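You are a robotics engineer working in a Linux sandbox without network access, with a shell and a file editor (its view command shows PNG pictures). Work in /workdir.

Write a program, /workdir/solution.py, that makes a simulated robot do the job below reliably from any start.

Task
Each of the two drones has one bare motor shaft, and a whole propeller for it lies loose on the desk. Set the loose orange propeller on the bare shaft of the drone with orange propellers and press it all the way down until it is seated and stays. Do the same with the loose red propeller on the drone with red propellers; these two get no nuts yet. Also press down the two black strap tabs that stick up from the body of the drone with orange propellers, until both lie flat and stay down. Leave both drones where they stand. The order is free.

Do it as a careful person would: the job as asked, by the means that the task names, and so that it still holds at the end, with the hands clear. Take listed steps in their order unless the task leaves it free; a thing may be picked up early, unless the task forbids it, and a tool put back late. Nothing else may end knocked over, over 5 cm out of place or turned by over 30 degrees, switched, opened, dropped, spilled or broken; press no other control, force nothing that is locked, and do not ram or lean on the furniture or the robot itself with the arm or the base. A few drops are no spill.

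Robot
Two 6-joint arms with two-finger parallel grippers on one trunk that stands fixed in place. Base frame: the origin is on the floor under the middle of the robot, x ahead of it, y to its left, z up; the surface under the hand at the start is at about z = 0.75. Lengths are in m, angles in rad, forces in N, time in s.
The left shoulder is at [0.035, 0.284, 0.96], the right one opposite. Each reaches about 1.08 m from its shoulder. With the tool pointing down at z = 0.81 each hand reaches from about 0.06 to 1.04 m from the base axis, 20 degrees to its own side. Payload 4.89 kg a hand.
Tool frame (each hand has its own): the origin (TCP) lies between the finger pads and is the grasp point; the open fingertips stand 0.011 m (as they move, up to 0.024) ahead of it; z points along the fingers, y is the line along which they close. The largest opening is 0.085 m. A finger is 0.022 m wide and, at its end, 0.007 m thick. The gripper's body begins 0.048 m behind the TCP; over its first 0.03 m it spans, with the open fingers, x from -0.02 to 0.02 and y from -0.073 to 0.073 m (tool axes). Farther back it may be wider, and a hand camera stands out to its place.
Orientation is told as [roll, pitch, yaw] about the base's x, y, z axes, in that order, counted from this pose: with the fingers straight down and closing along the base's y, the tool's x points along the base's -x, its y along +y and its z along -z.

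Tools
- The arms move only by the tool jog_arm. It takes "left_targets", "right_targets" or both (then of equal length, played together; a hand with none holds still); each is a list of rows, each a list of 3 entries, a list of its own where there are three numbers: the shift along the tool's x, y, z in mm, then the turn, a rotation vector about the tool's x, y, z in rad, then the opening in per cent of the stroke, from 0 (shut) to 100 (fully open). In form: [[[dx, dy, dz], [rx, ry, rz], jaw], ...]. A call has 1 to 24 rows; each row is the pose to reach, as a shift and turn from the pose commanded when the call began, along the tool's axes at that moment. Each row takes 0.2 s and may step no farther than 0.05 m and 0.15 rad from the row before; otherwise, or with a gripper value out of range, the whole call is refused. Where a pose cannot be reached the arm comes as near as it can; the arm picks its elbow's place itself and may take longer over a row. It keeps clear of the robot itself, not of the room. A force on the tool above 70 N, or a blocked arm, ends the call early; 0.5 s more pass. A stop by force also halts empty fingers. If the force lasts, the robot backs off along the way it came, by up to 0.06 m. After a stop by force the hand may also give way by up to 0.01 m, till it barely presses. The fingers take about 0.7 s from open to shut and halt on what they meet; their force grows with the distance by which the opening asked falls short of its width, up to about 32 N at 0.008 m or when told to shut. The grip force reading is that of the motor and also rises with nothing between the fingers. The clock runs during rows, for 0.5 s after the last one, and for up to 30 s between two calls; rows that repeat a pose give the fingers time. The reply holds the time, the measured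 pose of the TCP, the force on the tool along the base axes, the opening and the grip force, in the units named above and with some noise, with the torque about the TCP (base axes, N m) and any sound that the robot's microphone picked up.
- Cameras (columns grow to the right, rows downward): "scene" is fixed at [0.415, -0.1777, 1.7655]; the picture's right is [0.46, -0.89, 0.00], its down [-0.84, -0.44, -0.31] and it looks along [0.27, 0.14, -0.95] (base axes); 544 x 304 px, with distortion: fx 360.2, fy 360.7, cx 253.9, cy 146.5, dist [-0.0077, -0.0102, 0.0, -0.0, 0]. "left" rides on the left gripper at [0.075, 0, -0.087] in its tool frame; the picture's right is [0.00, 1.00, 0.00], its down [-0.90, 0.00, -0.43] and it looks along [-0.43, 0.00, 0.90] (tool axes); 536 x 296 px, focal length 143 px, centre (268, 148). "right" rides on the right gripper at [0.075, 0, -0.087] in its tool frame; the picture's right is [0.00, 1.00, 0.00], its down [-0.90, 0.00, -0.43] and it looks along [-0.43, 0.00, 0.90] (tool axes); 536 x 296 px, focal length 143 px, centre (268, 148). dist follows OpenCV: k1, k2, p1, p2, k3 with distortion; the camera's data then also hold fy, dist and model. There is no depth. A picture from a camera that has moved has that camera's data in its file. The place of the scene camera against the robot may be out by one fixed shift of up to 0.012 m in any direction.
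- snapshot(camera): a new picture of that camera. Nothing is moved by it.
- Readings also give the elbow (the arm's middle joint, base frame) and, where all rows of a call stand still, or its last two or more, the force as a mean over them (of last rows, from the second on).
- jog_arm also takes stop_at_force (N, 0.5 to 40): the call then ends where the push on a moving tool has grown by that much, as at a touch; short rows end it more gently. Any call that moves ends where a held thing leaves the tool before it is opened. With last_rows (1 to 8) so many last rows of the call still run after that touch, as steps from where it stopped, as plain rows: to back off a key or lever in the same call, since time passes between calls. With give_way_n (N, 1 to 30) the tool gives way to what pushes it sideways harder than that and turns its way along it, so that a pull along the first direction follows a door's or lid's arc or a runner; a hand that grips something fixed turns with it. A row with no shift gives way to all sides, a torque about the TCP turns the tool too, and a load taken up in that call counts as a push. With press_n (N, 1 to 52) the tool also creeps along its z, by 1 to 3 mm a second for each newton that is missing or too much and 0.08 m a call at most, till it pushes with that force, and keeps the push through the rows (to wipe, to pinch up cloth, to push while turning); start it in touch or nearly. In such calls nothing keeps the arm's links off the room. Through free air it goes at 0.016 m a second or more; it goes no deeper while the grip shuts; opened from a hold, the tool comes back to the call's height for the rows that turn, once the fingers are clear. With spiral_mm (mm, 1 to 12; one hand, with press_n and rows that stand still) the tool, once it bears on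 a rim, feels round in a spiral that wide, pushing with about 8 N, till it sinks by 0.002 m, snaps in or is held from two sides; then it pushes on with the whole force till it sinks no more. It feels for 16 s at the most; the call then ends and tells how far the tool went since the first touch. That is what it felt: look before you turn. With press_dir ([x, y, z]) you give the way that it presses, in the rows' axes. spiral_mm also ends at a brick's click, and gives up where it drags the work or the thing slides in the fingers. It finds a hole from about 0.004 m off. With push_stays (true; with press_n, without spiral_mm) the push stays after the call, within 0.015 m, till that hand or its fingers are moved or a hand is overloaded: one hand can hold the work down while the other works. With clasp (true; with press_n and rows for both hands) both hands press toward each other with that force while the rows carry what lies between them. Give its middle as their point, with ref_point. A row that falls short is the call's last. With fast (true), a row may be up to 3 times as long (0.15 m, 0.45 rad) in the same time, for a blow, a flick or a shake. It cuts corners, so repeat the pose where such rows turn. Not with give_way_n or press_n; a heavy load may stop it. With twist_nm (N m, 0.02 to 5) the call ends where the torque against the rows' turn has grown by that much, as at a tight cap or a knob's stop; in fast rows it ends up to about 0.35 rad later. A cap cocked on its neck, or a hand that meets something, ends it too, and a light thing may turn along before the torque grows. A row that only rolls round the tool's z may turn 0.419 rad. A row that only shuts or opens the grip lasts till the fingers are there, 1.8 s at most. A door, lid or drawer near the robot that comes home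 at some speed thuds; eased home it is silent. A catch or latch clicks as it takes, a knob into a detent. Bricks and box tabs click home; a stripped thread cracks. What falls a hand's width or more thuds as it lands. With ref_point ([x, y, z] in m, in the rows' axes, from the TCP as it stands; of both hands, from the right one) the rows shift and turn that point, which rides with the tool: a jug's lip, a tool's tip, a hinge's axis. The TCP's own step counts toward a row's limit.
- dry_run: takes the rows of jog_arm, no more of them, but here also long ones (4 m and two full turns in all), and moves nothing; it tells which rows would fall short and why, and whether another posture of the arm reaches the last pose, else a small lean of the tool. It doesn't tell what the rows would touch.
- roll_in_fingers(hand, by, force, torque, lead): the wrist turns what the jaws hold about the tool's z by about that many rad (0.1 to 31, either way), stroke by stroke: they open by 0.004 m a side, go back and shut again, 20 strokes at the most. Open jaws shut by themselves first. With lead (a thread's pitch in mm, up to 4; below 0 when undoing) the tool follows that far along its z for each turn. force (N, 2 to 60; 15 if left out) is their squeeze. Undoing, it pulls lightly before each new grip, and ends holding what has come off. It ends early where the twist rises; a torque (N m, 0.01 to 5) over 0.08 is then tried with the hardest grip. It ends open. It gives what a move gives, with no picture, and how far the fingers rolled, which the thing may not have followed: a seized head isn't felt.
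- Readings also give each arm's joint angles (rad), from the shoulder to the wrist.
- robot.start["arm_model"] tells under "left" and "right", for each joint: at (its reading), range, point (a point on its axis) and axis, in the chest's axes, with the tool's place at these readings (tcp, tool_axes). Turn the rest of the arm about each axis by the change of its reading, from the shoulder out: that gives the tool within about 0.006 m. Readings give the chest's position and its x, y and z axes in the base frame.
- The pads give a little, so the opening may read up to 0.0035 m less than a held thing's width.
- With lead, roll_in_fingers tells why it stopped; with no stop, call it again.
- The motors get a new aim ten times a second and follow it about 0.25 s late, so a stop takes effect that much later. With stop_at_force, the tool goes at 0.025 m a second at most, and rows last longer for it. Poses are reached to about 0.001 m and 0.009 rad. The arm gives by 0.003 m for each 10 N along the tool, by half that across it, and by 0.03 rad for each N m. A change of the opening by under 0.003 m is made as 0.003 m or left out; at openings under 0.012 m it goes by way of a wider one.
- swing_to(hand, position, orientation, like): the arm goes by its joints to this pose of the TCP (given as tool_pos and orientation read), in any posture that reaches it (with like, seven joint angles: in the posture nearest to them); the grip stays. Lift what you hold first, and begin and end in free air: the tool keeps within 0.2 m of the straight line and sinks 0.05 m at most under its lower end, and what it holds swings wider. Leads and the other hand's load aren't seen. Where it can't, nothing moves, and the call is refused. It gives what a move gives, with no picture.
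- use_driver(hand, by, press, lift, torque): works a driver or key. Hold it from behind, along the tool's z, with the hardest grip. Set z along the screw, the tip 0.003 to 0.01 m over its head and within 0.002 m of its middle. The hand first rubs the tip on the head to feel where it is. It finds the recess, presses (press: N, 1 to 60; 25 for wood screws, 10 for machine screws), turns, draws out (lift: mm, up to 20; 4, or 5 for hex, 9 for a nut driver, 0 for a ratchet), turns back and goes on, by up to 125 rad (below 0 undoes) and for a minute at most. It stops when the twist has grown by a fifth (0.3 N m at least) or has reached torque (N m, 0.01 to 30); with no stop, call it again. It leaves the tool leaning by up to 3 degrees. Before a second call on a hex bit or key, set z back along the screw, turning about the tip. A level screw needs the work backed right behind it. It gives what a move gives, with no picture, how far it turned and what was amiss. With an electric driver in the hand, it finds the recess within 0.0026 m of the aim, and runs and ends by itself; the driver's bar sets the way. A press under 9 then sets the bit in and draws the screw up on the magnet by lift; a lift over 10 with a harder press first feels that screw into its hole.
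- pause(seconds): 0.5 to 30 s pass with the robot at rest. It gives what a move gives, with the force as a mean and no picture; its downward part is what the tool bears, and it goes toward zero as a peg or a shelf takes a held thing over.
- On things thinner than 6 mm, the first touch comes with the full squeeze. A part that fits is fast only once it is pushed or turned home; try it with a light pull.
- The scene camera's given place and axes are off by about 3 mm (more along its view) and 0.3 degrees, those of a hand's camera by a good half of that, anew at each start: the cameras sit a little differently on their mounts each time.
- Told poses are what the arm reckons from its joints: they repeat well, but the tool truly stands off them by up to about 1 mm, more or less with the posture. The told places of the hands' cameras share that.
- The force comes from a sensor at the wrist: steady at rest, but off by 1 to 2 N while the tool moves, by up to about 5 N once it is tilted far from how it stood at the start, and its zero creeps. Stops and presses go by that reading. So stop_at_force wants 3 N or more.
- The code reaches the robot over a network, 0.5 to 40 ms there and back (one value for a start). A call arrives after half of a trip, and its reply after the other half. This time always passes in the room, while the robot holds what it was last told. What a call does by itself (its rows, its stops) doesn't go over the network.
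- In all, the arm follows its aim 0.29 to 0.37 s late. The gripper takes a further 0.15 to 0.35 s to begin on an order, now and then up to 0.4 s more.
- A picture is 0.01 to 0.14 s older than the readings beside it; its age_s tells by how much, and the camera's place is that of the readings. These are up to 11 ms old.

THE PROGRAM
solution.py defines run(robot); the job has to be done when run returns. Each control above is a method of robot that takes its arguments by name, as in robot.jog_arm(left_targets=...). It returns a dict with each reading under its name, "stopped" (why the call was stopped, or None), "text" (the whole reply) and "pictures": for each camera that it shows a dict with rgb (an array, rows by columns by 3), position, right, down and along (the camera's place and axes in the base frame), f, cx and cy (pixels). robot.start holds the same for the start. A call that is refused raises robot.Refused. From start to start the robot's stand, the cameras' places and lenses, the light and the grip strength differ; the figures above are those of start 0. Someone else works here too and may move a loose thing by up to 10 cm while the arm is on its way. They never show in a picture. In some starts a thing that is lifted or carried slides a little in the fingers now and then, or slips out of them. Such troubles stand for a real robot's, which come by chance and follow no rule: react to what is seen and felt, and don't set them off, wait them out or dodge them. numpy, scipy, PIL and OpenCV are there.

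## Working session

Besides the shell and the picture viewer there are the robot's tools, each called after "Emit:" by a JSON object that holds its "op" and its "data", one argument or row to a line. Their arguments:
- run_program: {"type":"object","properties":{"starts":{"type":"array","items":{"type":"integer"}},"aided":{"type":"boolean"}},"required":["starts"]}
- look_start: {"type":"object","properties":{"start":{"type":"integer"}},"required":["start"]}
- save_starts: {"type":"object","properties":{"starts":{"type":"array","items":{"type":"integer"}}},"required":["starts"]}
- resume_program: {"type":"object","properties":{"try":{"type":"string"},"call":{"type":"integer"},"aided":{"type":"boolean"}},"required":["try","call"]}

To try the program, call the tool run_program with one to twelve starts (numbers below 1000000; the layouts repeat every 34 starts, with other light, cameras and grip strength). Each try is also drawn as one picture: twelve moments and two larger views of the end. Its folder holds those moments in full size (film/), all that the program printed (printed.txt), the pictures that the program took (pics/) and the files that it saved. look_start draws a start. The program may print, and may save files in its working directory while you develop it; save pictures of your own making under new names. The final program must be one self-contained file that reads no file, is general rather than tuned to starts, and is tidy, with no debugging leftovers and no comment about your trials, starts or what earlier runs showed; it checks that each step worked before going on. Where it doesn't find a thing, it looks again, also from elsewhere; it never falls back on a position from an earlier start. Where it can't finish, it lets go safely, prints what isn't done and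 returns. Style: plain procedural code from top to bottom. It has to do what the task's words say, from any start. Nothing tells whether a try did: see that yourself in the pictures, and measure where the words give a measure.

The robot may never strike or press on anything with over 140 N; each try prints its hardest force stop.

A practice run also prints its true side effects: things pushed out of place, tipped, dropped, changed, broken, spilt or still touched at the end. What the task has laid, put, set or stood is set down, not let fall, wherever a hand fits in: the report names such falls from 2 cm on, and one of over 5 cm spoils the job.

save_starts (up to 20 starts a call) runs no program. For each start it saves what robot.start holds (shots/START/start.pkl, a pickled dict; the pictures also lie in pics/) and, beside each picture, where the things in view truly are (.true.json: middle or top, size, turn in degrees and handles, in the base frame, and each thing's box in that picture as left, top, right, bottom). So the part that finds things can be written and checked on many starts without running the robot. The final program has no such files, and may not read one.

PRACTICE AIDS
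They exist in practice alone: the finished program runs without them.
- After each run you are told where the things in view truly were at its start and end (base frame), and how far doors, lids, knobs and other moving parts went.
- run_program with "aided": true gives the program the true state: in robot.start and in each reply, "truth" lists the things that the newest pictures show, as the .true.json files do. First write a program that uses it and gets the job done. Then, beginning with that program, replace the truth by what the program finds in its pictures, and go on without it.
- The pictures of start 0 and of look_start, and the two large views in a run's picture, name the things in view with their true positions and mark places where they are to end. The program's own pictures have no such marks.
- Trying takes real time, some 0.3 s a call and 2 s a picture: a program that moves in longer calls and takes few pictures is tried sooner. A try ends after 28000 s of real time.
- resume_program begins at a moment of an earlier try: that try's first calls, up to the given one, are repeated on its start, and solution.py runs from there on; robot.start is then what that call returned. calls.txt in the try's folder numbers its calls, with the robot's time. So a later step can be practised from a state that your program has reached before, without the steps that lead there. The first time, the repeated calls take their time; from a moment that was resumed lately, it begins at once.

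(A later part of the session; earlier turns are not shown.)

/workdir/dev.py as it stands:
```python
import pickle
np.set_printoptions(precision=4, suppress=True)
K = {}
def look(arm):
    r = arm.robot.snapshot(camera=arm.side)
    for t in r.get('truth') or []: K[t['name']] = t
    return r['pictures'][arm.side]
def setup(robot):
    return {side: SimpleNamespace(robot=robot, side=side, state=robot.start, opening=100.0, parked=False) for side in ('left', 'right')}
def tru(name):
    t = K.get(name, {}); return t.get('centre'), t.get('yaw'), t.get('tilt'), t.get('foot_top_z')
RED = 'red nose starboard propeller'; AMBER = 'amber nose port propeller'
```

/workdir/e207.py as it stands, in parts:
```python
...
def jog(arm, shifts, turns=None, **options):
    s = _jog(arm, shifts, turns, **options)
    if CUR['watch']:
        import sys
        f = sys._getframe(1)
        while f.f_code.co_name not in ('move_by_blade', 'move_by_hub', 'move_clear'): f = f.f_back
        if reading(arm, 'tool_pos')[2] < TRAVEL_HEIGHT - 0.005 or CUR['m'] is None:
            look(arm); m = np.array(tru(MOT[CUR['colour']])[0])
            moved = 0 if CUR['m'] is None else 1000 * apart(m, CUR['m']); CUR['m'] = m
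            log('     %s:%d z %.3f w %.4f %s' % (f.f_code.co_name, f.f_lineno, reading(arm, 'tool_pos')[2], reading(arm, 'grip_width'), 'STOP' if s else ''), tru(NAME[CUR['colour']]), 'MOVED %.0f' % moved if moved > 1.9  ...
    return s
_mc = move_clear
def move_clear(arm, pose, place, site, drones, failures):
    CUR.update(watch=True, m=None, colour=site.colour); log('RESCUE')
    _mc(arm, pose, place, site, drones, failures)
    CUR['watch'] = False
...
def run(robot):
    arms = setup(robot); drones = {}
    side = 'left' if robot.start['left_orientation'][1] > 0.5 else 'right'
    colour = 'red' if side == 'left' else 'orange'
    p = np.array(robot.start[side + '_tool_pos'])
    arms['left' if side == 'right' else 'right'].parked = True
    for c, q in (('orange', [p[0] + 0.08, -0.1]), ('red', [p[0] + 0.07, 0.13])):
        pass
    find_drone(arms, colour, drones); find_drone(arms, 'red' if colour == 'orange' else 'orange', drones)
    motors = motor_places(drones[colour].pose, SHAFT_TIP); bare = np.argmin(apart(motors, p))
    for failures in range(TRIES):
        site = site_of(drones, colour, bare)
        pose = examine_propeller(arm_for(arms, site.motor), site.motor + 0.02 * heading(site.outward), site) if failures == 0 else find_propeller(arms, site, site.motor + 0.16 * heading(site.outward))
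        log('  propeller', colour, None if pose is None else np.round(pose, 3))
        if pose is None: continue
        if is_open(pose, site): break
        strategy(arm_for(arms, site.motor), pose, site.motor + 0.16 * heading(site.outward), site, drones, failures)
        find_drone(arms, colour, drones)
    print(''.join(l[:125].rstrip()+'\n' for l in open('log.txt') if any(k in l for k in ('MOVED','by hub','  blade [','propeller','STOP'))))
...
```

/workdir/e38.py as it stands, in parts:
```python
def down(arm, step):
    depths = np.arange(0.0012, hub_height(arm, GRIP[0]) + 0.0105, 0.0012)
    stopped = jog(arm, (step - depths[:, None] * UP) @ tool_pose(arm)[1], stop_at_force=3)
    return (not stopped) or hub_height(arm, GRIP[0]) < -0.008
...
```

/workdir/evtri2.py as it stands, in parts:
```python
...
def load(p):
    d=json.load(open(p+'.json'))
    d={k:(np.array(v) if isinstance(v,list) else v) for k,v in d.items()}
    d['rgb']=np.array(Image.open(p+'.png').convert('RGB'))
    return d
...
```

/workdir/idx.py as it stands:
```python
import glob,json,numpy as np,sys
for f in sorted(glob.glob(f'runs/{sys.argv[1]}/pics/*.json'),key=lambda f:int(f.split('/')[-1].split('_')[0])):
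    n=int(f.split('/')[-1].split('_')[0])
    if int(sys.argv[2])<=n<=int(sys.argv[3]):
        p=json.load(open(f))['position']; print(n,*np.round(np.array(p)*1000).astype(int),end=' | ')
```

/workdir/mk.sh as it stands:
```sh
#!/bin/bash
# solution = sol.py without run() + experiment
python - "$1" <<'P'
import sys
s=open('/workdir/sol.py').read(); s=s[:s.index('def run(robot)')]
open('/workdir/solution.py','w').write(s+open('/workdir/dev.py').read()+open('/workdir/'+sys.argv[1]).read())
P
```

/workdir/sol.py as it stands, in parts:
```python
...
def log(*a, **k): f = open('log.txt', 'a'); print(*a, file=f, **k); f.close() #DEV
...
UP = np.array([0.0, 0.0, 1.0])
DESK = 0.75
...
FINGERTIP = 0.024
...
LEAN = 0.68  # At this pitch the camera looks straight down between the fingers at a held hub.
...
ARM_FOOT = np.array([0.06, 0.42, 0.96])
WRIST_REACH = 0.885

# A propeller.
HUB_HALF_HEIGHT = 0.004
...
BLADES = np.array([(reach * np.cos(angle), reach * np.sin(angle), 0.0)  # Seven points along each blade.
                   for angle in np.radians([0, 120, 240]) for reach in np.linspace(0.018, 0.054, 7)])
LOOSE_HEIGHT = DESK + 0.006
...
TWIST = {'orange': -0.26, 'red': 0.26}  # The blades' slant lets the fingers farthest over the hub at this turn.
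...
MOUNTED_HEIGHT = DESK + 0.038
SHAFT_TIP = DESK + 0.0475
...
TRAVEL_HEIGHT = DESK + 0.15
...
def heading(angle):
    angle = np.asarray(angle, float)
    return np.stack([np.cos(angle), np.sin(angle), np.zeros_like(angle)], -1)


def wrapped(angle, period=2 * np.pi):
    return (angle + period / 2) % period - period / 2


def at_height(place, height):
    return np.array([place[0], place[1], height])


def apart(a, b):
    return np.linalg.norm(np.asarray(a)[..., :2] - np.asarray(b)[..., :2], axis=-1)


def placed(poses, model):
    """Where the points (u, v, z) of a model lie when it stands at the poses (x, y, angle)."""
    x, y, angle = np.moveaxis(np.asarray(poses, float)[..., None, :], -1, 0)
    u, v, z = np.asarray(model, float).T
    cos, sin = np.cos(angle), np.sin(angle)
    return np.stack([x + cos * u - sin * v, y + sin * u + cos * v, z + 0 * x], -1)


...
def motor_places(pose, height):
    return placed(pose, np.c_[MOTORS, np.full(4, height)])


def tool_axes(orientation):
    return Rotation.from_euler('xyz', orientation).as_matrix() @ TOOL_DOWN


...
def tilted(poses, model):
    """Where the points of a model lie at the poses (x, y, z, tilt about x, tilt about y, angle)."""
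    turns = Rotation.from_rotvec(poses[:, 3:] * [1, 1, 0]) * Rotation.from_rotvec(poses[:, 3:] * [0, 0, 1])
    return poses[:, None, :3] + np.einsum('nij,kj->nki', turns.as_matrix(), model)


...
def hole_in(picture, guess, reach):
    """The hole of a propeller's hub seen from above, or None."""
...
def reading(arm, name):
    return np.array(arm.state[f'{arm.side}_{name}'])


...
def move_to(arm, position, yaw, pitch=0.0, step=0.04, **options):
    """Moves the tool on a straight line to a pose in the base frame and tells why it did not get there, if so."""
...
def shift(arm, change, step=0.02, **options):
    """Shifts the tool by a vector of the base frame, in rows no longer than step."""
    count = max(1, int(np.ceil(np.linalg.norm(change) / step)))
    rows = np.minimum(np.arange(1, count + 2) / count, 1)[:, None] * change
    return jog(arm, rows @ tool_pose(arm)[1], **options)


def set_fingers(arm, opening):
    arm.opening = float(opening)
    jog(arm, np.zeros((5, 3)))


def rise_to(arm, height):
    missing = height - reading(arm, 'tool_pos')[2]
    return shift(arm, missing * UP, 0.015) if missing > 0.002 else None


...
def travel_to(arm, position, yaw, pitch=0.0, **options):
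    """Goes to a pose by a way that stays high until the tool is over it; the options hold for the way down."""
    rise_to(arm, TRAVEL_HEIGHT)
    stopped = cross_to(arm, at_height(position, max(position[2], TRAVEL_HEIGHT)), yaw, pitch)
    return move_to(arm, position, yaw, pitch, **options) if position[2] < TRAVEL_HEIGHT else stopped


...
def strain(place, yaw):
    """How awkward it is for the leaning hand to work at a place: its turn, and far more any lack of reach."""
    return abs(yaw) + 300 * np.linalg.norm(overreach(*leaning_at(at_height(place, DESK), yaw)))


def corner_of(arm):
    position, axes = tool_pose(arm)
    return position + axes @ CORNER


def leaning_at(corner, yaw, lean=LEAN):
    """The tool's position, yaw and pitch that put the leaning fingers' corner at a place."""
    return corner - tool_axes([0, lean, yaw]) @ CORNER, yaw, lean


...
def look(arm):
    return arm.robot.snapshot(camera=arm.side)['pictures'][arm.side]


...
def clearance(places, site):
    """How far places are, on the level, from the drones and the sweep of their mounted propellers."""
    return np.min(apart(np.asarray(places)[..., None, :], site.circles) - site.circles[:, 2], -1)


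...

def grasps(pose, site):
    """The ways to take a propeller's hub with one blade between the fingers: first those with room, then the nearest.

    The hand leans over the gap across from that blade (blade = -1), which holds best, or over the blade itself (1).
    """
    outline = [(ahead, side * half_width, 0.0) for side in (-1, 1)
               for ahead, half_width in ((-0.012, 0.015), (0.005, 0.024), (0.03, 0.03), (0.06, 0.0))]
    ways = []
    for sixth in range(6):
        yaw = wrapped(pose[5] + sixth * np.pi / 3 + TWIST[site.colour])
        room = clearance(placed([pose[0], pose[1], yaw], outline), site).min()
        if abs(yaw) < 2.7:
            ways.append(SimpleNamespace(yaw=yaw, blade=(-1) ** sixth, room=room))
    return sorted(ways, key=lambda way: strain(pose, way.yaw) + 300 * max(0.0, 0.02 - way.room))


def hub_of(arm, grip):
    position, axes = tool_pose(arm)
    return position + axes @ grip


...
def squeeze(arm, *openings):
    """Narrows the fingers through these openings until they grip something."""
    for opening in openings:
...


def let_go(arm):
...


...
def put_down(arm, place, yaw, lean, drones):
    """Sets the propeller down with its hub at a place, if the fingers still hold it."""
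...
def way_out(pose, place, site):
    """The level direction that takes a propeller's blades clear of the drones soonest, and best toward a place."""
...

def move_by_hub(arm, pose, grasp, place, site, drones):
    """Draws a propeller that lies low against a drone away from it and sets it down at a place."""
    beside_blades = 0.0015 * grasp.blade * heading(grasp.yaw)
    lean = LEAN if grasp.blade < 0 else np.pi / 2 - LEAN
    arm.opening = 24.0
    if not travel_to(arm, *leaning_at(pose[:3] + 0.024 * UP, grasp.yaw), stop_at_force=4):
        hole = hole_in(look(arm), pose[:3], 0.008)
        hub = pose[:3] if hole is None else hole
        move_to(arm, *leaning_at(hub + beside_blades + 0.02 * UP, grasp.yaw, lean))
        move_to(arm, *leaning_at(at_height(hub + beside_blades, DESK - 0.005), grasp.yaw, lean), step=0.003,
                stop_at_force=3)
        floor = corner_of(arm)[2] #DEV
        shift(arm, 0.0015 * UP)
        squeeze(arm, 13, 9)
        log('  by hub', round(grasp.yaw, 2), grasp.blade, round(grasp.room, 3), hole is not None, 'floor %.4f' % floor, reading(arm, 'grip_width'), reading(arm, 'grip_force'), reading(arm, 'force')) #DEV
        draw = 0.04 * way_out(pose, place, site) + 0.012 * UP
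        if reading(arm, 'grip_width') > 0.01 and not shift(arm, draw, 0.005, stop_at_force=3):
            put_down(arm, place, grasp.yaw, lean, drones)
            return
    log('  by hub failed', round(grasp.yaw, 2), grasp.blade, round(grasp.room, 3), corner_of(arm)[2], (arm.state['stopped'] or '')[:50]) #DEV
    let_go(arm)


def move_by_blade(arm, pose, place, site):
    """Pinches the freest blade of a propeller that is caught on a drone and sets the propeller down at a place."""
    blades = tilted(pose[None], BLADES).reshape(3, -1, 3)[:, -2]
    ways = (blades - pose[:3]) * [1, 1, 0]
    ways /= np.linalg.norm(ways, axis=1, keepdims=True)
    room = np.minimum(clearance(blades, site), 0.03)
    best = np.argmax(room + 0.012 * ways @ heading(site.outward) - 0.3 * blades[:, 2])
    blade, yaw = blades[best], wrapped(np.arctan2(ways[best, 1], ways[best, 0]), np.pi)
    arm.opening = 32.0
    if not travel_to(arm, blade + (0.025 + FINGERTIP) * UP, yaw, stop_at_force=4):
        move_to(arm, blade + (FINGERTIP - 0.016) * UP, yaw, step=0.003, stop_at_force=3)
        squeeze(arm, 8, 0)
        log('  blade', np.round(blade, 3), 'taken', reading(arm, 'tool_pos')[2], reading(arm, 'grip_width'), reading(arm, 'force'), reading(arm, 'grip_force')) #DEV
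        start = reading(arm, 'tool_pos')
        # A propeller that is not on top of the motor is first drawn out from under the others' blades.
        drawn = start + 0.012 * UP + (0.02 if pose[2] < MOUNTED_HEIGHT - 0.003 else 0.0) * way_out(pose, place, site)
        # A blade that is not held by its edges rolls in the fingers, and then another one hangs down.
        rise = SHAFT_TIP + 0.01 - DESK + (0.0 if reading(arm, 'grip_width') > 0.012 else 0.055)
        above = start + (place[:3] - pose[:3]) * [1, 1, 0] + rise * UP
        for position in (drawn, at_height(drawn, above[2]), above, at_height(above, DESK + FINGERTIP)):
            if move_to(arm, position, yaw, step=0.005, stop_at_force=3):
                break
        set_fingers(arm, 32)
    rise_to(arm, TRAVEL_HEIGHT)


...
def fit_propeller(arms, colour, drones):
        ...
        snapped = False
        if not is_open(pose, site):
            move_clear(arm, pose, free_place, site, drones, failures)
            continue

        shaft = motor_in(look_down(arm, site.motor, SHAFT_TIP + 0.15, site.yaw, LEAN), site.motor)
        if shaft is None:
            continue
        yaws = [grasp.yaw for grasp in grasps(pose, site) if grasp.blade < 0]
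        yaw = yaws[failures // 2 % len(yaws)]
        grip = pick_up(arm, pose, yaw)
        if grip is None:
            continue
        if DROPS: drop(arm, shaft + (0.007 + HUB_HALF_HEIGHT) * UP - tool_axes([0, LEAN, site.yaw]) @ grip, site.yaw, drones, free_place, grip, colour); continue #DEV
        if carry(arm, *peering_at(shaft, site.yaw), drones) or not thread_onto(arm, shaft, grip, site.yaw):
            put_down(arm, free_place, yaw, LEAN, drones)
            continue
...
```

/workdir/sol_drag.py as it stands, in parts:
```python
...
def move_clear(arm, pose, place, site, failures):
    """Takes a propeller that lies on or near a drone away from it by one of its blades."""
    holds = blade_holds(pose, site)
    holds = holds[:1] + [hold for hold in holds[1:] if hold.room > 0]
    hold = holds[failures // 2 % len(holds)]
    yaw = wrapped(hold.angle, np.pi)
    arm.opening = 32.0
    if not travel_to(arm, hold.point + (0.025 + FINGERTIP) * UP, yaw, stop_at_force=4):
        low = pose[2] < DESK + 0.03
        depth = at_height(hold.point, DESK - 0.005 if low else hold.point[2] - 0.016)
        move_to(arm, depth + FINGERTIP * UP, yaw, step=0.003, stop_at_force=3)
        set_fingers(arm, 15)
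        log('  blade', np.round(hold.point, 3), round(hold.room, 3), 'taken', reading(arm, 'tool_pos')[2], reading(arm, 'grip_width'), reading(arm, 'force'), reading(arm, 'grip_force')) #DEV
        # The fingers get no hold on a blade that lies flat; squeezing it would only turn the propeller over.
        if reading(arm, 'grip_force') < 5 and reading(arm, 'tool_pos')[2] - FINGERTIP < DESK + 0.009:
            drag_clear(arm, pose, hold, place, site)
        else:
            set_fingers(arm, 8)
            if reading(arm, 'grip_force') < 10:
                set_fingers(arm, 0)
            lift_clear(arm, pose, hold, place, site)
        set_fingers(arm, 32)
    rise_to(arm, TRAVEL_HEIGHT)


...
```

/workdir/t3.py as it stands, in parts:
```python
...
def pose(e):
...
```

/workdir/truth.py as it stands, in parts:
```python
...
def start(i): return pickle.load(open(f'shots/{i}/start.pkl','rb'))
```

Emit:
{"op": "resume_program", "data": {
  "try": "069_start52",
  "call": 41,
  "aided": true
}}

```text
start 52: the program ran to its end; ended at 124 s after 44 calls; force stops 0; side effects: none; picture: runs/073_start52/film.png
truly, at the start (base frame, m): amber drone nose port motor middle [0.745, -0.205, 0.776], turned to -0.0 degrees (shut 0.0, open 360.0); red drone nose starboard motor middle [0.765, 0.209, 0.776], turned to 0.0 degrees (shut 0.0, open 360.0); amber drone nose strap tab middle [0.839, -0.075, 0.808], turned to 70.0 degrees (shut 0.0, open 70.0); amber drone tail strap tab middle [0.864, -0.201, 0.817], turned to 70.0 degrees (shut 0.0, open 70.0); amber nose port propeller middle [0.75, -0.396, 0.757], turned -90.0 degrees; amber tail port propeller middle [0.868, -0.221, 0.788], turned -90.0 degrees; amber drone tail port motor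 middle [0.877, -0.228, 0.776], turned to -0.0 degrees (shut 0.0, open 360.0); amber drone nose battery strap middle [0.831, -0.13, 0.797], slid to -0.0 (shut -0.003, open 0.003); padded pouch middle [0.92, -0.377, 0.77]; amber drone tail battery strap middle [0.873, -0.146, 0.797], slid to -0.0 (shut -0.003, open 0.003); red nose port propeller middle [0.74, 0.019, 0.786], turned -89.0 degrees; amber-propeller drone middle [0.825, -0.126, 0.777], turned -99.0 degrees; drone video goggles middle [0.793, -0.592, 0.801], turned -20.0 degrees; red drone nose port motor middle [0.736, 0.031, 0.775], turned to 0.3 degrees (shut 0.0, open 360.0); amber drone power socket middle [0.921, -0.149, 0.805], turned to 32.0 degrees (shut -15.0, open 45.0); amber drone power wires middle [0.91, -0.141, 0.787], turned to -0.0 degrees (shut -10.0, open 10.0)
truly, at the end (base frame, m): amber drone nose port motor middle [0.745, -0.205, 0.776], turned to 0.3 degrees (shut 0.0, open 360.0); red drone nose starboard motor middle [0.765, 0.209, 0.776], turned to 0.0 degrees (shut 0.0, open 360.0); amber drone nose strap tab middle [0.839, -0.075, 0.808], turned to 70.0 degrees (shut 0.0, open 70.0); amber drone tail strap tab middle [0.864, -0.201, 0.817], turned to 70.0 degrees (shut 0.0, open 70.0); amber drone power socket middle [0.921, -0.149, 0.805], turned to 32.0 degrees (shut -15.0, open 45.0); amber drone tail battery strap middle [0.873, -0.146, 0.797], slid to -0.0 (shut -0.003, open 0.003); amber drone nose battery strap middle [0.831, -0.13, 0.797], slid to -0.0 (shut -0.003, open 0.003); amber drone power wires middle [0.91, -0.141, 0.787], turned to -0.0 degrees (shut -10.0, open 10.0); amber tail port propeller middle [0.868, -0.221, 0.788], turned -90.0 degrees; amber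 tail starboard propeller middle [0.907, -0.061, 0.788], turned -90.0 degrees; amber-propeller drone middle [0.825, -0.126, 0.777], turned -99.0 degrees; amber drone tail port motor middle [0.877, -0.228, 0.776], turned to -0.0 degrees (shut 0.0, open 360.0); amber drone tail starboard motor middle [0.906, -0.047, 0.776], turned to -0.0 degrees (shut 0.0, open 360.0); desk pad middle [0.825, -0.097, 0.751], turned -89.0 degrees; propeller nut middle [0.868, 0.009, 0.793], turned -90.0 degrees; propeller nut middle [0.773, -0.024, 0.795], turned -90.0 degrees
truly, parts that move: amber drone nose port motor turns from 0 (shut) to 360 (open) degrees: -0 at the start, -0 to 0.3 on the way, 0.3 at the end; red drone nose starboard motor turns from 0 (shut) to 360 (open) degrees: 0 at the start, 0 to 0 on the way, 0 at the end; amber drone nose strap tab turns from 0 (shut) to 70 (open) degrees: 70 at the start, 70 to 70 on the way, 70 at the end; amber drone tail strap tab turns from 0 (shut) to 70 (open) degrees: 70 at the start, 70 to 70 on the way, 70 at the end; amber drone tail port motor turns from 0 (shut) to 360 (open) degrees: -0 at the start, -0 to -0 on the way, -0 at the end; amber drone nose battery strap slides from -3 (shut) to 3 (open) mm: -0 at the start, -0 to -0 on the way, -0 at the end; amber drone tail battery strap slides from -3 (shut) to 3 (open) mm: -0 at the start, -0 to -0 on the way, -0 at the end; red drone nose port motor turns from 0 (shut) to 360 (open) degrees: 0.3 at the start, 0.3 to 0.3 on the way, 0.3 at the end
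  propeller orange [ 0.912 -0.043  0.766  0.734 -1.163  0.53 ]
  propeller orange [ 0.901 -0.045  0.788 -0.377  0.196  0.374]
```

```bash
cd /workdir && head -12 runs/073_start52/log.txt; head -12 runs/072_start1/log.txt; sed -n '38,46p' runs/073_start52/calls.txt; head -8 runs/069_start52/log.txt; python idx.py 069_start52 20 50; echo; python idx.py 073_start52 0 100
```

```text
  drone [ 0.8277 -0.1257 -0.1558] [0.03 0.99 0.97 0.9 ]
  tab nose -15.790604
  tab tail 10.216751
  drone [ 0.8155  0.108  -0.167 ] [0.87 0.17 0.77 0.97]
  tab nose 31.963959
  tab tail 84.527374
  tilted [ 0.912 -0.043  0.766] 79 0.69 3
  propeller orange [ 0.912 -0.043  0.766  0.734 -1.163  0.53 ]
RESCUE
     move_by_blade:775 z 0.912 w 0.0276  ([0.726, -0.195, 0.783], -103.0, 26, [0.751, 0.815]) 
  detour [ 0.7764 -0.0609  0.9118] [ 0.9293 -0.0798  0.9   ] -1.1284291420725596
     move_by_blade:775 z 0.837 w 0.0276  ([0.726, -0.195, 0.783], -103.0, 26, [0.751, 0.815]) 
  drone [ 0.7745 -0.0767 -0.1895] [-0.06  0.99  0.99  0.96]
  tab nose -14.5466385
  tab tail 2.456543
  drone [ 0.7694  0.1591 -0.1595] [0.85 0.26 0.73 0.95]
  tab nose 45.13044
  tab tail 36.503906
  tilted [0.725 0.024 0.775] 5 0.58 3
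  propeller orange [ 0.725  0.024  0.775  0.046 -0.084 -0.358]
RESCUE
     move_by_blade:775 z 0.900 w 0.0273  ([0.67, -0.143, 0.761], -128.0, 10, [0.745, 0.777]) 
     move_by_blade:775 z 0.820 w 0.0273  ([0.67, -0.143, 0.761], -128.0, 10, [0.745, 0.777]) 
     move_by_blade:776 z 0.799 w 0.0273 STOP ([0.67, -0.143, 0.761], -128.0, 11, [0.744, 0.779]) 
38 58.8 s snapshot
39 61.9 s jog_arm
40 61.9 s snapshot
41 62.9 s jog_arm
42 64.5 s jog_arm
43 64.5 s snapshot
44 66.3 s jog_arm
45 66.3 s snapshot
46 68.1 s jog_arm
  drone [ 0.8277 -0.1279 -0.167 ] [0.05 0.99 0.97 0.89]
  tab nose -18.360771
  tab tail -2.0058823
  drone [ 0.8152  0.1083 -0.167 ] [0.83 0.24 0.85 0.96]
  tab nose 27.372604
  tab tail 81.752716
  drone [ 0.8275 -0.1276 -0.1745] [0.06 0.99 0.97 0.96]
  tab nose -17.744698
22 745 -206 949 | 27 744 -371 921 | 29 744 -373 894 | 34 752 -383 908 | 41 743 -203 1015 | 44 813 -132 1052 | 46 752 -379 1082 | 49 776 -57 1012 | 
53 779 -201 1101 | 55 813 -131 1051 | 58 779 -200 1102 | 62 796 109 1051 | 66 790 -84 1012 | 68 801 -115 1011 | 70 794 -53 1010 | 73 808 -42 1004 | 78 881 -11 925 | 80 879 -13 949 | 84 813 -131 1052 | 88 808 152 1079 | 92 802 -117 1012 | 94 814 -153 1011 | 96 769 -39 1012 | 98 791 -44 1006 | 
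```

```bash
cd /workdir && sed -n '39,44p' runs/069_start52/calls.txt; sed -n '41,45p' runs/069_start1/calls.txt;  sed -n '40,44p' runs/069_start2/calls.txt; head -3 runs/073_start52/calls.txt; ls runs/073_start52/pics | head; python idx.py 069_start1 30 50; echo;  python idx.py 069_start2 30 50
```

```text
39 61.9 s jog_arm
40 61.9 s snapshot
41 62.9 s jog_arm
42 62.9 s snapshot
43 64.2 s jog_arm
44 64.2 s snapshot
41 66.9 s jog_arm
42 66.9 s snapshot
43 68.6 s jog_arm
44 68.7 s snapshot
45 73.3 s jog_arm
40 62.8 s snapshot
41 64.2 s jog_arm
42 64.3 s snapshot
43 65.9 s jog_arm
44 66.0 s snapshot
1 2.6 s jog_arm
2 4.7 s jog_arm
3 4.7 s snapshot
053_right.json
053_right.png
055_right.json
055_right.png
058_right.json
058_right.png
062_left.json
062_left.png
066_right.json
066_right.png
30 692 -324 895 | 35 702 -333 909 | 43 696 -155 1016 | 45 773 -77 1052 | 48 697 -333 1081 | 50 702 -127 1012 | 
30 741 -374 895 | 35 752 -384 909 | 42 742 -196 1016 | 45 813 -132 1052 | 47 748 -383 1082 | 50 744 -168 1012 | 
```

```bash
cd /workdir && cat > states.py <<'E'
import glob,json,numpy as np,sys,re
for run in sum([sorted(glob.glob(f'runs/{a}*')) for a in sys.argv[1:]],[]):
    ns=[]
    snaps=[int(l.split()[0]) for l in open(run+'/calls.txt') if 'snapshot' in l]
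    fs=[f for f in sorted(glob.glob(f'{run}/pics/*.json'),key=lambda f:int(f.split('/')[-1].split('_')[0])) if '/000_' not in f]
    for c,f in zip(snaps,fs):
        d=json.load(open(f))
        if 'along' in d and abs(np.arccos(-d['along'][2])-0.36)<0.02 and d['position'][2]>1.0 and d['down'][2]<0: ns.append(c)
    ds=[re.search(r'(\w)\w+ \(\[(.*?), (.*?), (.*?)\], \S+, (\d+)',l).groups() for l in open(run+'/log.txt') if l.startswith('DROP')]
    print(run[5:],len(snaps)==len(fs),*['%d(%s %s,%s z%s t%s)'%(n,*d) for n,d in zip(ns,ds)])
E
python states.py 064 065 068 069 | tee st.txt
python - <<'E'
e=open('/workdir/e207.py').read()
e=e.replace("motors = motor_places(drones[colour].pose, SHAFT_TIP); bare = np.argmin(apart(motors, p))","bare = int(colour == 'red')")
e=e.replace("""    for c, q in (('orange', [p[0] + 0.08, -0.1]), ('red', [p[0] + 0.07, 0.13])):
        pass
""","")
open('/workdir/e207.py','w').write(e)
E
./mk.sh e207.py
```

```text
064_start1 True 34(o 0.682,-0.145 z0.785 t29) 92(o 0.673,-0.142 z0.767 t13) 179(o 0.692,-0.159 z0.785 t29) 237(o 0.692,-0.159 z0.784 t28) 319(r 0.692,0.233 z0.763 t11) 384(r 0.703,0.223 z0.763 t14) 521(r 0.705,0.229 z0.769 t27) 571(r 0.692,0.215 z0.759 t0)
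064_start2 True 34(o 0.729,-0.189 z0.782 t26) 90(o 0.729,-0.188 z0.782 t33) 208(o 0.73,-0.191 z0.759 t0) 272(o 0.744,-0.214 z0.786 t31) 346(r 0.738,0.154 z0.759 t0) 424(r 0.737,0.154 z0.759 t0) 482(r 0.745,0.149 z0.762 t24) 534(r 0.791,0.204 z0.764 t15)
064_start52 True 34(o 0.733,-0.196 z0.785 t30) 90(o 0.716,-0.212 z0.759 t1) 140(o 0.712,-0.212 z0.759 t1) 204(o 0.738,-0.179 z0.778 t28) 362(r 0.737,0.18 z0.759 t15) 448(r 0.752,0.186 z0.764 t10) 500(r 0.74,0.191 z0.76 t16) 695(r 0.745,0.187 z0.762 t11)
065_start1 True 35(o 0.683,-0.146 z0.786 t30) 94(o 0.672,-0.143 z0.767 t10) 184(o 0.675,-0.131 z0.772 t30) 243(o 0.68,-0.13 z0.773 t30) 326(r 0.694,0.231 z0.764 t11) 401(r 0.691,0.216 z0.759 t9) 493(r 0.691,0.216 z0.758 t9) 554(r 0.691,0.21 z0.759 t7)
065_start2 True 35(o 0.728,-0.188 z0.782 t32) 129(o 0.743,-0.201 z0.782 t33) 180(o 0.741,-0.189 z0.776 t25) 355(o 0.759,-0.218 z0.784 t26) 431(r 0.743,0.159 z0.758 t9) 499(r 0.744,0.173 z0.758 t10)
065_start52 True 35(o 0.727,-0.201 z0.785 t30) 92(o 0.737,-0.182 z0.78 t30) 224(o 0.748,-0.188 z0.785 t37) 275(o 0.736,-0.179 z0.778 t28) 351(r 0.742,0.188 z0.763 t12) 426(r 0.728,0.209 z0.76 t8) 489(r 0.744,0.195 z0.76 t18) 540(r 0.749,0.186 z0.759 t0)
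068_start2 True 34(o 0.721,-0.186 z0.766 t11) 88(o 0.741,-0.167 z0.77 t32) 150(o 0.752,-0.161 z0.769 t29) 206(o 0.75,-0.176 z0.776 t29) 470(r 0.754,0.163 z0.765 t33) 526(r 0.746,0.183 z0.759 t0) 580(r 0.735,0.177 z0.769 t26) 659(r 0.738,0.186 z0.763 t13)
068_start3 True 34(o 0.681,-0.198 z0.786 t30) 96(o 0.688,-0.18 z0.785 t37) 152(o 0.676,-0.182 z0.777 t26) 295(o 0.666,-0.236 z0.762 t17) 657(r 0.69,0.164 z0.759 t11) 711(r 0.696,0.197 z0.764 t16) 765(r 0.687,0.182 z0.771 t28) 844(r 0.691,0.192 z0.761 t7)
068_start52 True 34(o 0.732,-0.197 z0.786 t30) 96(o 0.719,-0.217 z0.771 t40) 231(o 0.67,-0.219 z0.756 t5) 310(o 0.74,-0.184 z0.78 t24) 406(r 0.738,0.179 z0.759 t16) 510(r 0.757,0.186 z0.775 t33) 566(r 0.728,0.211 z0.758 t7) 695(r 0.738,0.17 z0.759 t12)
069_start1 True 34(o 0.67,-0.143 z0.761 t10) 670(o 0.676,-0.091 z0.768 t29) 796(r 0.689,0.235 z0.759 t0) 853(r 0.693,0.229 z0.761 t7) 910(r 0.707,0.225 z0.77 t29) 963(r 0.695,0.216 z0.759 t11)
069_start2 True 34(o 0.723,-0.187 z0.766 t12) 368(o 0.741,-0.196 z0.766 t12) 481(o 0.722,-0.171 z0.763 t171) 538(o 0.715,-0.179 z0.759 t180) 693(r 0.722,0.159 z0.76 t6) 1028(r 0.68,0.162 z0.763 t16)
069_start52 True 34(o 0.726,-0.195 z0.783 t26) 502(o 0.737,-0.205 z0.759 t0) 559(o 0.73,-0.21 z0.759 t0) 616(o 0.766,-0.177 z0.787 t33) 717(r 0.737,0.179 z0.76 t17) 797(r 0.746,0.18 z0.764 t11) 851(r 0.731,0.182 z0.759 t0) 908(r 0.732,0.175 z0.759 t0)
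```

```bash
cd /workdir && grep -n -B8 -A22 "DROP (0.016, 0.004) red" runs/069_start2/log.txt | cut -c1-150; python - <<'E'
snaps=[int(l.split()[0]) for l in open('/workdir/runs/069_start2/calls.txt') if 'snapshot' in l]
import glob
fs=[f for f in sorted(glob.glob('/workdir/runs/069_start2/pics/*.json'),key=lambda f:int(f.split('/')[-1].split('_')[0])) if '/000_' not in f]
print([(c,f.split('/')[-1]) for c,f in zip(snaps,fs) if 690<c<720])
E
```

```text
371-  drone [ 0.797   0.1102 -0.197 ] [0.89 0.17 0.46 0.96]
372-  tab nose 4.5883026
373-  tab tail 44.542366
374-  DRONE MOVED [-0.02   0.002 -0.049]
375-  propeller red [0.768 0.378 0.756 0.    0.    0.807]
376-  shaft [746.4 210.6 797.5] 0.63
377-  floor 0.7501348071513262
378-  held [-0.8  1.8] 0.0137 18.4
379:DROP (0.016, 0.004) red ([0.722, 0.159, 0.76], -39.0, 6, [0.751, 0.77])
380-  drone [ 0.7972  0.1104 -0.197 ] [0.89 0.09 0.53 0.96]
381-  tab nose 18.016884
382-  tab tail 31.44101
383-  tilted [0.719 0.171 0.762] 10 0.7 3
384-  propeller red [ 0.719  0.171  0.762 -0.106 -0.147 -0.379]
385-RESCUE
386-     move_by_blade:772 z 0.899 w 0.0274  ([0.722, 0.159, 0.76], -39.0, 6, [0.751, 0.77]) 
387-     move_by_blade:772 z 0.806 w 0.0274  ([0.722, 0.159, 0.76], -39.0, 6, [0.751, 0.77]) 
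388-     move_by_blade:773 z 0.799 w 0.0274 STOP ([0.722, 0.159, 0.76], -40.0, 6, [0.751, 0.77]) 
389-     move_by_blade:774 z 0.799 w 0.0068  ([0.721, 0.158, 0.761], -38.0, 7, [0.75, 0.771]) MOVED 9
390-     move_by_blade:774 z 0.799 w 0.0000  ([0.721, 0.158, 0.761], -38.0, 7, [0.75, 0.771]) 
391-  blade [0.712 0.218 0.756] taken 0.799 0.0 [-0.2  0.4  0.3] 35.0
392-     move_by_blade:783 z 0.811 w 0.0000  ([0.721, 0.158, 0.761], -38.0, 7, [0.75, 0.771]) 
393-     move_by_blade:783 z 0.794 w 0.0000  ([0.721, 0.158, 0.761], -38.0, 7, [0.75, 0.771]) 
394-     move_by_blade:783 z 0.774 w 0.0000 STOP ([0.721, 0.158, 0.761], -38.0, 7, [0.75, 0.771]) 
395-     move_by_blade:785 z 0.774 w 0.0266  ([0.721, 0.158, 0.761], -38.0, 7, [0.75, 0.771]) 
396-  drone [ 0.7981  0.1136 -0.1098] [0.79 0.03 0.88 0.97]
397-  tab nose 16.041176
398-  tab tail 32.995148
399-  DRONE MOVED [0.001 0.003 0.087]
400-  tilted [0.716 0.168 0.754] 30 0.61 3
401-  propeller red [ 0.716  0.168  0.754 -0.519 -0.002 -0.339]
[(693, '748_left.json'), (695, '750_left.json'), (697, '752_left.json'), (699, '754_left.json'), (701, '756_left.json'), (703, '758_left.json'), (705, '760_left.json'), (707, '762_left.json'), (709, '764_left.json'), (711, '766_left.json'), (713, '768_left.json'), (715, '771_left.json')]
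```

```bash
cd /workdir && cat > ikr.py <<'E'
import pickle,numpy as np,sol as S
from scipy.spatial.transform import Rotation as R
from scipy.optimize import least_squares
d=pickle.load(open('shots/0/start.pkl','rb'))
def fk(m,q):
    p=np.array(m['tcp']);A=np.array(m['tool_axes']).T
    for i in range(6,-1,-1):
        ax=np.array(m['axis'][i]); 
        if not ax.any(): continue
        r=R.from_rotvec(ax*(q[i]-m['at'][i])).as_matrix(); c=np.array(m['point'][i])
        p=c+r@(p-c);A=r@A
    return p+[0,0,0.96],A
for side,places in (('left',[(0.69,0.23),(0.72,0.17),(0.69,0.16),(0.76,0.18)]),('right',[(0.68,-0.13),(0.72,-0.17),(0.74,-0.2),(0.66,-0.2)])):
    m=d['arm_model'][side]
    for pl in places:
      for lean,h in ((0.68,0.755),(0.89,0.755),(0.68,0.88)):
        lim=[]
        for sg in (-1,1):
            q=np.array(m['at']);last=None
            for y in np.arange(0,3.8,0.05)*sg:
                pos,_,_=S.leaning_at(np.array([*pl,h]),y,lean);A=S.tool_axes([0,lean,y])
                def res(q):
                    p,B=fk(m,q);return np.r_[(p-pos)*10,R.from_matrix(B.T@A).as_rotvec(),q[2]]
                q=least_squares(res,q).x
                if abs(q[6])>3.03: break
                last=y
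            lim.append(round(last,2))
        print(side,pl,lean,h,lim,np.round(q,2))
E
python ikr.py
```

```text
left (0.69, 0.23) 0.68 0.755 [np.float64(-3.1), np.float64(2.9)] [0.05 0.72 0.   2.1  3.5  1.48 3.03]
left (0.69, 0.23) 0.89 0.755 [np.float64(-3.1), np.float64(2.9)] [0.04 0.85 0.   2.15 3.88 1.45 3.05]
left (0.69, 0.23) 0.68 0.88 [np.float64(-3.1), np.float64(2.9)] [ 0.05  0.42 -0.    2.09  3.19  1.48  3.03]
left (0.72, 0.17) 0.68 0.755 [np.float64(-3.2), np.float64(2.85)] [ 0.15  0.77 -0.    1.96  3.4   1.51  3.07]
left (0.72, 0.17) 0.89 0.755 [np.float64(-3.15), np.float64(2.8)] [ 0.12  2.76  0.   -2.01  1.63  1.44  3.03]
left (0.72, 0.17) 0.68 0.88 [np.float64(-3.2), np.float64(2.85)] [ 0.15  0.5  -0.    1.95  3.13  1.51  3.07]
left (0.69, 0.16) 0.68 0.755 [np.float64(-3.2), np.float64(2.8)] [ 0.16  0.75 -0.    2.03  3.45  1.49  3.04]
left (0.69, 0.16) 0.89 0.755 [np.float64(-3.2), np.float64(2.8)] [ 0.15  0.86 -0.    2.08  3.82  1.46  3.05]
left (0.69, 0.16) 0.68 0.88 [np.float64(-3.2), np.float64(2.8)] [0.16 0.46 0.   2.02 3.16 1.49 3.04]
left (0.76, 0.18) 0.68 0.755 [np.float64(-3.15), np.float64(2.85)] [0.12 0.81 0.   1.85 3.34 1.5  3.05]
left (0.76, 0.18) 0.89 0.755 [np.float64(-3.15), np.float64(2.85)] [0.11 0.9  0.   1.91 3.69 1.47 3.06]
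left (0.76, 0.18) 0.68 0.88 [np.float64(-3.15), np.float64(2.85)] [0.12 0.56 0.   1.85 3.08 1.5  3.05]
right (0.68, -0.13) 0.68 0.755 [np.float64(-2.75), np.float64(3.25)] [ 0.27  0.76  0.    2.    3.43  1.64 -3.06]
right (0.68, -0.13) 0.89 0.755 [np.float64(-2.75), np.float64(3.25)] [ 0.27  0.87  0.    2.04  3.8   1.66 -3.07]
right (0.68, -0.13) 0.68 0.88 [np.float64(-2.75), np.float64(3.25)] [ 0.27  0.48 -0.    1.99  3.15  1.64 -3.06]
right (0.72, -0.17) 0.68 0.755 [np.float64(-2.85), np.float64(3.2)] [ 0.19  0.78 -0.    1.94  3.4   1.62 -3.08]
right (0.72, -0.17) 0.89 0.755 [np.float64(-2.8), np.float64(3.15)] [ 0.22  0.88 -0.    1.98  3.74  1.69 -3.04]
right (0.72, -0.17) 0.68 0.88 [np.float64(-2.85), np.float64(3.2)] [ 0.19  0.51  0.    1.93  3.12  1.62 -3.08]
right (0.74, -0.2) 0.68 0.755 [np.float64(-2.9), np.float64(3.15)] [ 0.14  0.79 -0.    1.91  3.38  1.62 -3.08]
right (0.74, -0.2) 0.89 0.755 [np.float64(-2.85), np.float64(3.1)] [ 0.17  2.72 -0.   -1.95  1.65  1.7  -3.04]
right (0.74, -0.2) 0.68 0.88 [np.float64(-2.9), np.float64(3.15)] [ 0.14  0.52  0.    1.91  3.11  1.62 -3.08]
right (0.66, -0.2) 0.68 0.755 [np.float64(-2.85), np.float64(3.15)] [ 0.17  0.71  0.    2.13  3.52  1.64 -3.06]
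right (0.66, -0.2) 0.89 0.755 [np.float64(-2.85), np.float64(3.15)] [ 0.18  0.84 -0.    2.17  3.9   1.66 -3.07]
right (0.66, -0.2) 0.68 0.88 [np.float64(-2.85), np.float64(3.15)] [ 0.17  0.4  -0.    2.12  3.2   1.64 -3.06]
```

```bash
cd /workdir && python - <<'E'
s=open('sol.py').read()
def cut(s,a,b): i=s.index(a); return i,s.index(b,i)
def rep(s,a,b,new): i,j=cut(s,a,b); return s[:i]+new+s[j:]
s=s.replace("WRIST_REACH = 0.885\n","WRIST_REACH = 0.885\nYAW_RANGE = (-3.08, 2.78)\n")
s=rep(s,'def grasps','def hub_of','''def grasps(pose, site):
    """The ways to take a propeller's hub with one blade between the fingers: first those with room, then the nearest.

    The steeper side of the fingers' corner faces the other two blades, so the hand leans more over the one blade
    than over the gap across from it.
    """
    outline = [(ahead, side * half_width, 0.0) for side in (-1, 1)
               for ahead, half_width in ((-0.012, 0.015), (0.005, 0.024), (0.03, 0.03), (0.06, 0.0))]
    mirror, middle = np.copysign(1, site.motor[1]), np.mean(YAW_RANGE)
    ways = []
    for sixth in range(6):
        wanted = middle + wrapped(mirror * (pose[5] + sixth * np.pi / 3 + TWIST[site.colour]) - middle)
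        yaw = mirror * np.clip(wanted, *YAW_RANGE)
        room = clearance(placed([pose[0], pose[1], yaw], outline), site).min()
        trouble = strain(pose, yaw) + 300 * max(0.0, 0.02 - room) + 15 * abs(wanted - mirror * yaw)
        ways.append(SimpleNamespace(yaw=yaw, lean=LEAN if sixth % 2 else np.pi / 2 - LEAN, room=room, trouble=trouble))
    return sorted(ways, key=lambda way: way.trouble)


''')
s=s.replace("if grasp.blade < 0]","if grasp.lean == LEAN]")
s=rep(s,'def move_by_hub','def move_clear','''def move_by_hub(arm, pose, grasp, place, site, drones):
    """Draws a propeller that lies low against a drone away from it and sets it down at a place."""
    arm.opening = 24.0
    if not travel_to(arm, *leaning_at(pose[:3] + 0.024 * UP, grasp.yaw), stop_at_force=4):
        hole = hole_in(look(arm), pose[:3], 0.008)
        corner = (pose[:3] if hole is None else hole) + 0.0015 * heading(grasp.yaw) * (-1 if grasp.lean == LEAN else 1)
        move_to(arm, *leaning_at(corner + 0.02 * UP, grasp.yaw, grasp.lean))
        move_to(arm, *leaning_at(at_height(corner, DESK - 0.005), grasp.yaw, grasp.lean), step=0.003, stop_at_force=3)
        floor = corner_of(arm)[2] #DEV
        shift(arm, 0.0015 * UP)
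        squeeze(arm, 13, 9)
        log('  by hub', round(grasp.yaw, 2), round(grasp.lean, 2), round(grasp.room, 3), hole is not None, 'floor %.4f' % floor, reading(arm, 'grip_width'), reading(arm, 'grip_force'), reading(arm, 'force')) #DEV
        draw = 0.04 * way_out(pose, place, site) + 0.012 * UP
        if reading(arm, 'grip_width') > 0.01 and not shift(arm, draw, 0.005, stop_at_force=3):
            put_down(arm, place, grasp.yaw, grasp.lean, drones)
            return
    log('  by hub failed', round(grasp.yaw, 2), round(grasp.room, 3), corner_of(arm)[2], (arm.state['stopped'] or '')[:50]) #DEV
    let_go(arm)


def blade_holds(pose, site):
    """The ways to put the upright fingers to both sides of a propeller's blade, the roomiest and lowest first."""
    outline = [(u, v, 0.0) for u in (-0.011, 0.0, 0.011) for v in (-0.021, 0.021)]
    holds = []
    for point in tilted(pose[None], BLADES).reshape(3, -1, 3)[:, -2]:
        angle = np.arctan2(point[1] - pose[1], point[0] - pose[0])
        room = clearance(placed([*point[:2], angle], outline), site).min()
        merit = min(room, 0.015) + 0.012 * np.cos(angle - site.outward) - 0.3 * point[2] - 0.02 * (room < 0)
        holds.append(SimpleNamespace(point=point, yaw=wrapped(angle, np.pi), room=room, merit=merit))
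    return sorted(holds, key=lambda hold: -hold.merit)


def lift_by_blade(arm, pose, place, site):
    """Pinches the blade between the upright fingers and sets its propeller down at a place."""
    squeeze(arm, 8, 0)
    log('  blade [', 'taken', reading(arm, 'tool_pos')[2], reading(arm, 'grip_width'), reading(arm, 'force'), reading(arm, 'grip_force')) #DEV
    start, yaw = reading(arm, 'tool_pos'), reading(arm, 'orientation')[2]
    rise = SHAFT_TIP + 0.01 - DESK
    # A blade that is not held by its edges rolls in the fingers: it bears on the desk, and then another hangs down.
    if reading(arm, 'grip_width') < 0.012:
        arm.opening = 0.0
        shift(arm, 0.006 * UP, 0.002)
        rise += 0.055
    # A propeller that is not on top of the motor is first drawn out from under the others' blades.
    drawn = start + 0.012 * UP + (0.02 if pose[2] < MOUNTED_HEIGHT - 0.003 else 0.0) * way_out(pose, place, site)
    above = start + (place[:3] - pose[:3]) * [1, 1, 0] + rise * UP
    for position in (drawn, at_height(drawn, above[2]), above, at_height(above, DESK + FINGERTIP)):
        if move_to(arm, position, yaw, step=0.005, stop_at_force=3):
            break
    set_fingers(arm, 32)


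def move_by_blade(arm, pose, hold, place, site):
    """Takes a propeller that is caught on a drone away by a blade, unless the fingers come down on the drone."""
    arm.opening = 32.0
    log('  blade [', np.round(hold.point, 3), round(hold.room, 3)) #DEV
    if not travel_to(arm, hold.point + (0.025 + FINGERTIP) * UP, hold.yaw, stop_at_force=4):
        move_to(arm, hold.point + (FINGERTIP - 0.016) * UP, hold.yaw, step=0.003, stop_at_force=3)
        if reading(arm, 'tool_pos')[2] - FINGERTIP < max(hold.point[2], LOOSE_HEIGHT) + 0.005:
            lift_by_blade(arm, pose, place, site)
    rise_to(arm, TRAVEL_HEIGHT)


''')
s=s.replace('''        move_by_blade(arm, pose, place, site)
''','''        holds = blade_holds(pose, site)
        holds = holds[:1] + [hold for hold in holds[1:] if hold.room > 0]
        move_by_blade(arm, pose, holds[failures // 2 % len(holds)], place, site)
''')
open('sol.py','w').write(s)
for f in ('e206.py','e207.py'):
    e=open(f).read().replace("('move_by_blade', 'move_by_hub'","('lift_by_blade', 'move_by_blade', 'move_by_hub'"); open(f,'w').write(e)
E
grep -v '#DEV' sol.py | awk 'length>120'; ./mk.sh e207.py
```

```text
(no output)
```

Emit:
{"op": "resume_program", "data": {
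  "try": "069_start1",
  "call": 34,
  "aided": true
}}

```text
start 1: the program ran to its end; ended at 175 s after 80 calls; force stops 0; side effects: amber drone prop2 tipped; amber drone prop2 on the floor; picture: runs/074_start1/film.png
truly, at the start (base frame, m): amber drone nose port motor middle [0.695, -0.155, 0.776], turned to -0.0 degrees (shut 0.0, open 360.0); red drone nose starboard motor middle [0.715, 0.259, 0.776], turned to 0.0 degrees (shut 0.0, open 360.0); amber drone nose strap tab middle [0.789, -0.025, 0.808], turned to 70.0 degrees (shut 0.0, open 70.0); amber drone tail strap tab middle [0.814, -0.151, 0.817], turned to 70.0 degrees (shut 0.0, open 70.0); amber nose port propeller middle [0.7, -0.346, 0.757], turned -90.0 degrees; red nose port propeller middle [0.69, 0.069, 0.786], turned -89.0 degrees; red drone nose port motor middle [0.686, 0.081, 0.775], turned to 0.3 degrees (shut 0.0, open 360.0); red drone nose strap tab middle [0.777, 0.197, 0.796], turned to -0.0 degrees (shut 0.0, open 70.0); red drone nose battery strap middle [0.772, 0.172, 0.79], slid to -0.0 (shut -0.003, open 0.003); red-propeller drone middle [0.767, 0.159, 0.777], turned -99.0 degrees; amber nose starboard propeller middle [0.727, 0.038, 0.788], turned -90.0 degrees; amber drone nose starboard motor middle [0.723, 0.026, 0.776], turned to -0.1 degrees (shut 0.0, open 360.0); amber tail port propeller middle [0.818, -0.171, 0.788], turned -90.0 degrees; amber drone nose battery strap middle [0.781, -0.08, 0.797], slid to -0.0 (shut -0.003, open 0.003); red drone tail strap tab middle [0.807, 0.115, 0.797], turned to -0.0 degrees (shut 0.0, open 70.0); red drone tail battery strap middle [0.812, 0.14, 0.792], slid to -0.0 (shut -0.003, open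 0.003)
truly, at the end (base frame, m): amber drone nose port motor middle [0.68, -0.141, 0.776], turned to -13.8 degrees (shut 0.0, open 360.0); red drone nose starboard motor middle [0.715, 0.259, 0.776], turned to 0.0 degrees (shut 0.0, open 360.0); amber drone nose strap tab middle [0.791, -0.023, 0.808], turned to 70.0 degrees (shut 0.0, open 70.0); amber drone tail strap tab middle [0.799, -0.152, 0.817], turned to 70.0 degrees (shut 0.0, open 70.0); red drone nose strap tab middle [0.777, 0.197, 0.796], turned to -0.0 degrees (shut 0.0, open 70.0); propeller nut middle [0.848, 0.237, 0.794], turned -90.0 degrees; red drone nose battery strap middle [0.773, 0.172, 0.79], slid to -0.0 (shut -0.003, open 0.003); red tail starboard propeller middle [0.845, 0.249, 0.786], turned -90.0 degrees; red drone tail starboard motor middle [0.848, 0.237, 0.776], turned to -0.3 degrees (shut 0.0, open 360.0); tied strap bundle middle [0.831, 0.297, 0.77], turned -88.0 degrees; red-propeller drone middle [0.767, 0.159, 0.777], turned -99.0 degrees; red drone tail battery strap middle [0.812, 0.14, 0.792], slid to 0.0 (shut -0.003, open 0.003); red drone power socket middle [0.865, 0.149, 0.807], turned to 8.0 degrees (shut -15.0, open 45.0); red drone tail strap tab middle [0.807, 0.115, 0.797], turned to -0.0 degrees (shut 0.0, open 70.0); red drone power wires middle [0.854, 0.143, 0.788], turned to -0.0 degrees (shut -10.0, open 10.0); propeller nut middle [0.686, 0.081, 0.793], turned -80.0 degrees
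truly, parts that move: amber drone nose port motor turns from 0 (shut) to 360 (open) degrees: -0 at the start, -13.8 to 0.9 on the way, -13.8 at the end; red drone nose starboard motor turns from 0 (shut) to 360 (open) degrees: 0 at the start, 0 to 0 on the way, 0 at the end; amber drone nose strap tab turns from 0 (shut) to 70 (open) degrees: 70 at the start, 70 to 70 on the way, 70 at the end; amber drone tail strap tab turns from 0 (shut) to 70 (open) degrees: 70 at the start, 70 to 70 on the way, 70 at the end; red drone nose port motor turns from 0 (shut) to 360 (open) degrees: 0.3 at the start, 0.3 to 9.6 on the way, 9.6 at the end; red drone nose strap tab turns from 0 (shut) to 70 (open) degrees: -0 at the start, -0 to -0 on the way, -0 at the end; red drone nose battery strap slides from -3 (shut) to 3 (open) mm: -0 at the start, -0 to -0 on the way, -0 at the end; amber drone nose starboard motor turns from 0 (shut) to 360 (open) degrees: -0.1 at the start, -1.9 to 8.4 on the way, 8.4 at the end
  propeller orange [ 0.678 -0.132  0.764 -0.074 -0.198 -0.17 ]
  blade [ [ 0.647 -0.169  0.761] 0.014
     move_by_blade:804 z 0.778 w 0.0267 STOP ([0.67, -0.143, 0.761], -128.0, 10, [0.745, 0.777])
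     lift_by_blade:781 z 0.782 w 0.0084  ([0.672, -0.144, 0.765], -128.0, 12, [0.746, 0.784]) MOVED 2
  blade [ taken 0.7823 0.0084 [-2.4 -0.2  8.6] 15.8
     lift_by_blade:794 z 0.793 w 0.0053  ([0.663, -0.132, 0.776], -140.0, 36, [0.731, 0.821]) MOVED 15
     lift_by_blade:794 z 0.894 w 0.0000 STOP ([0.663, -0.132, 0.776], -140.0, 36, [0.731, 0.821]) MOVED 8
  DRONE MOVED [-0.005  0.002 -0.114]
  propeller orange None
```

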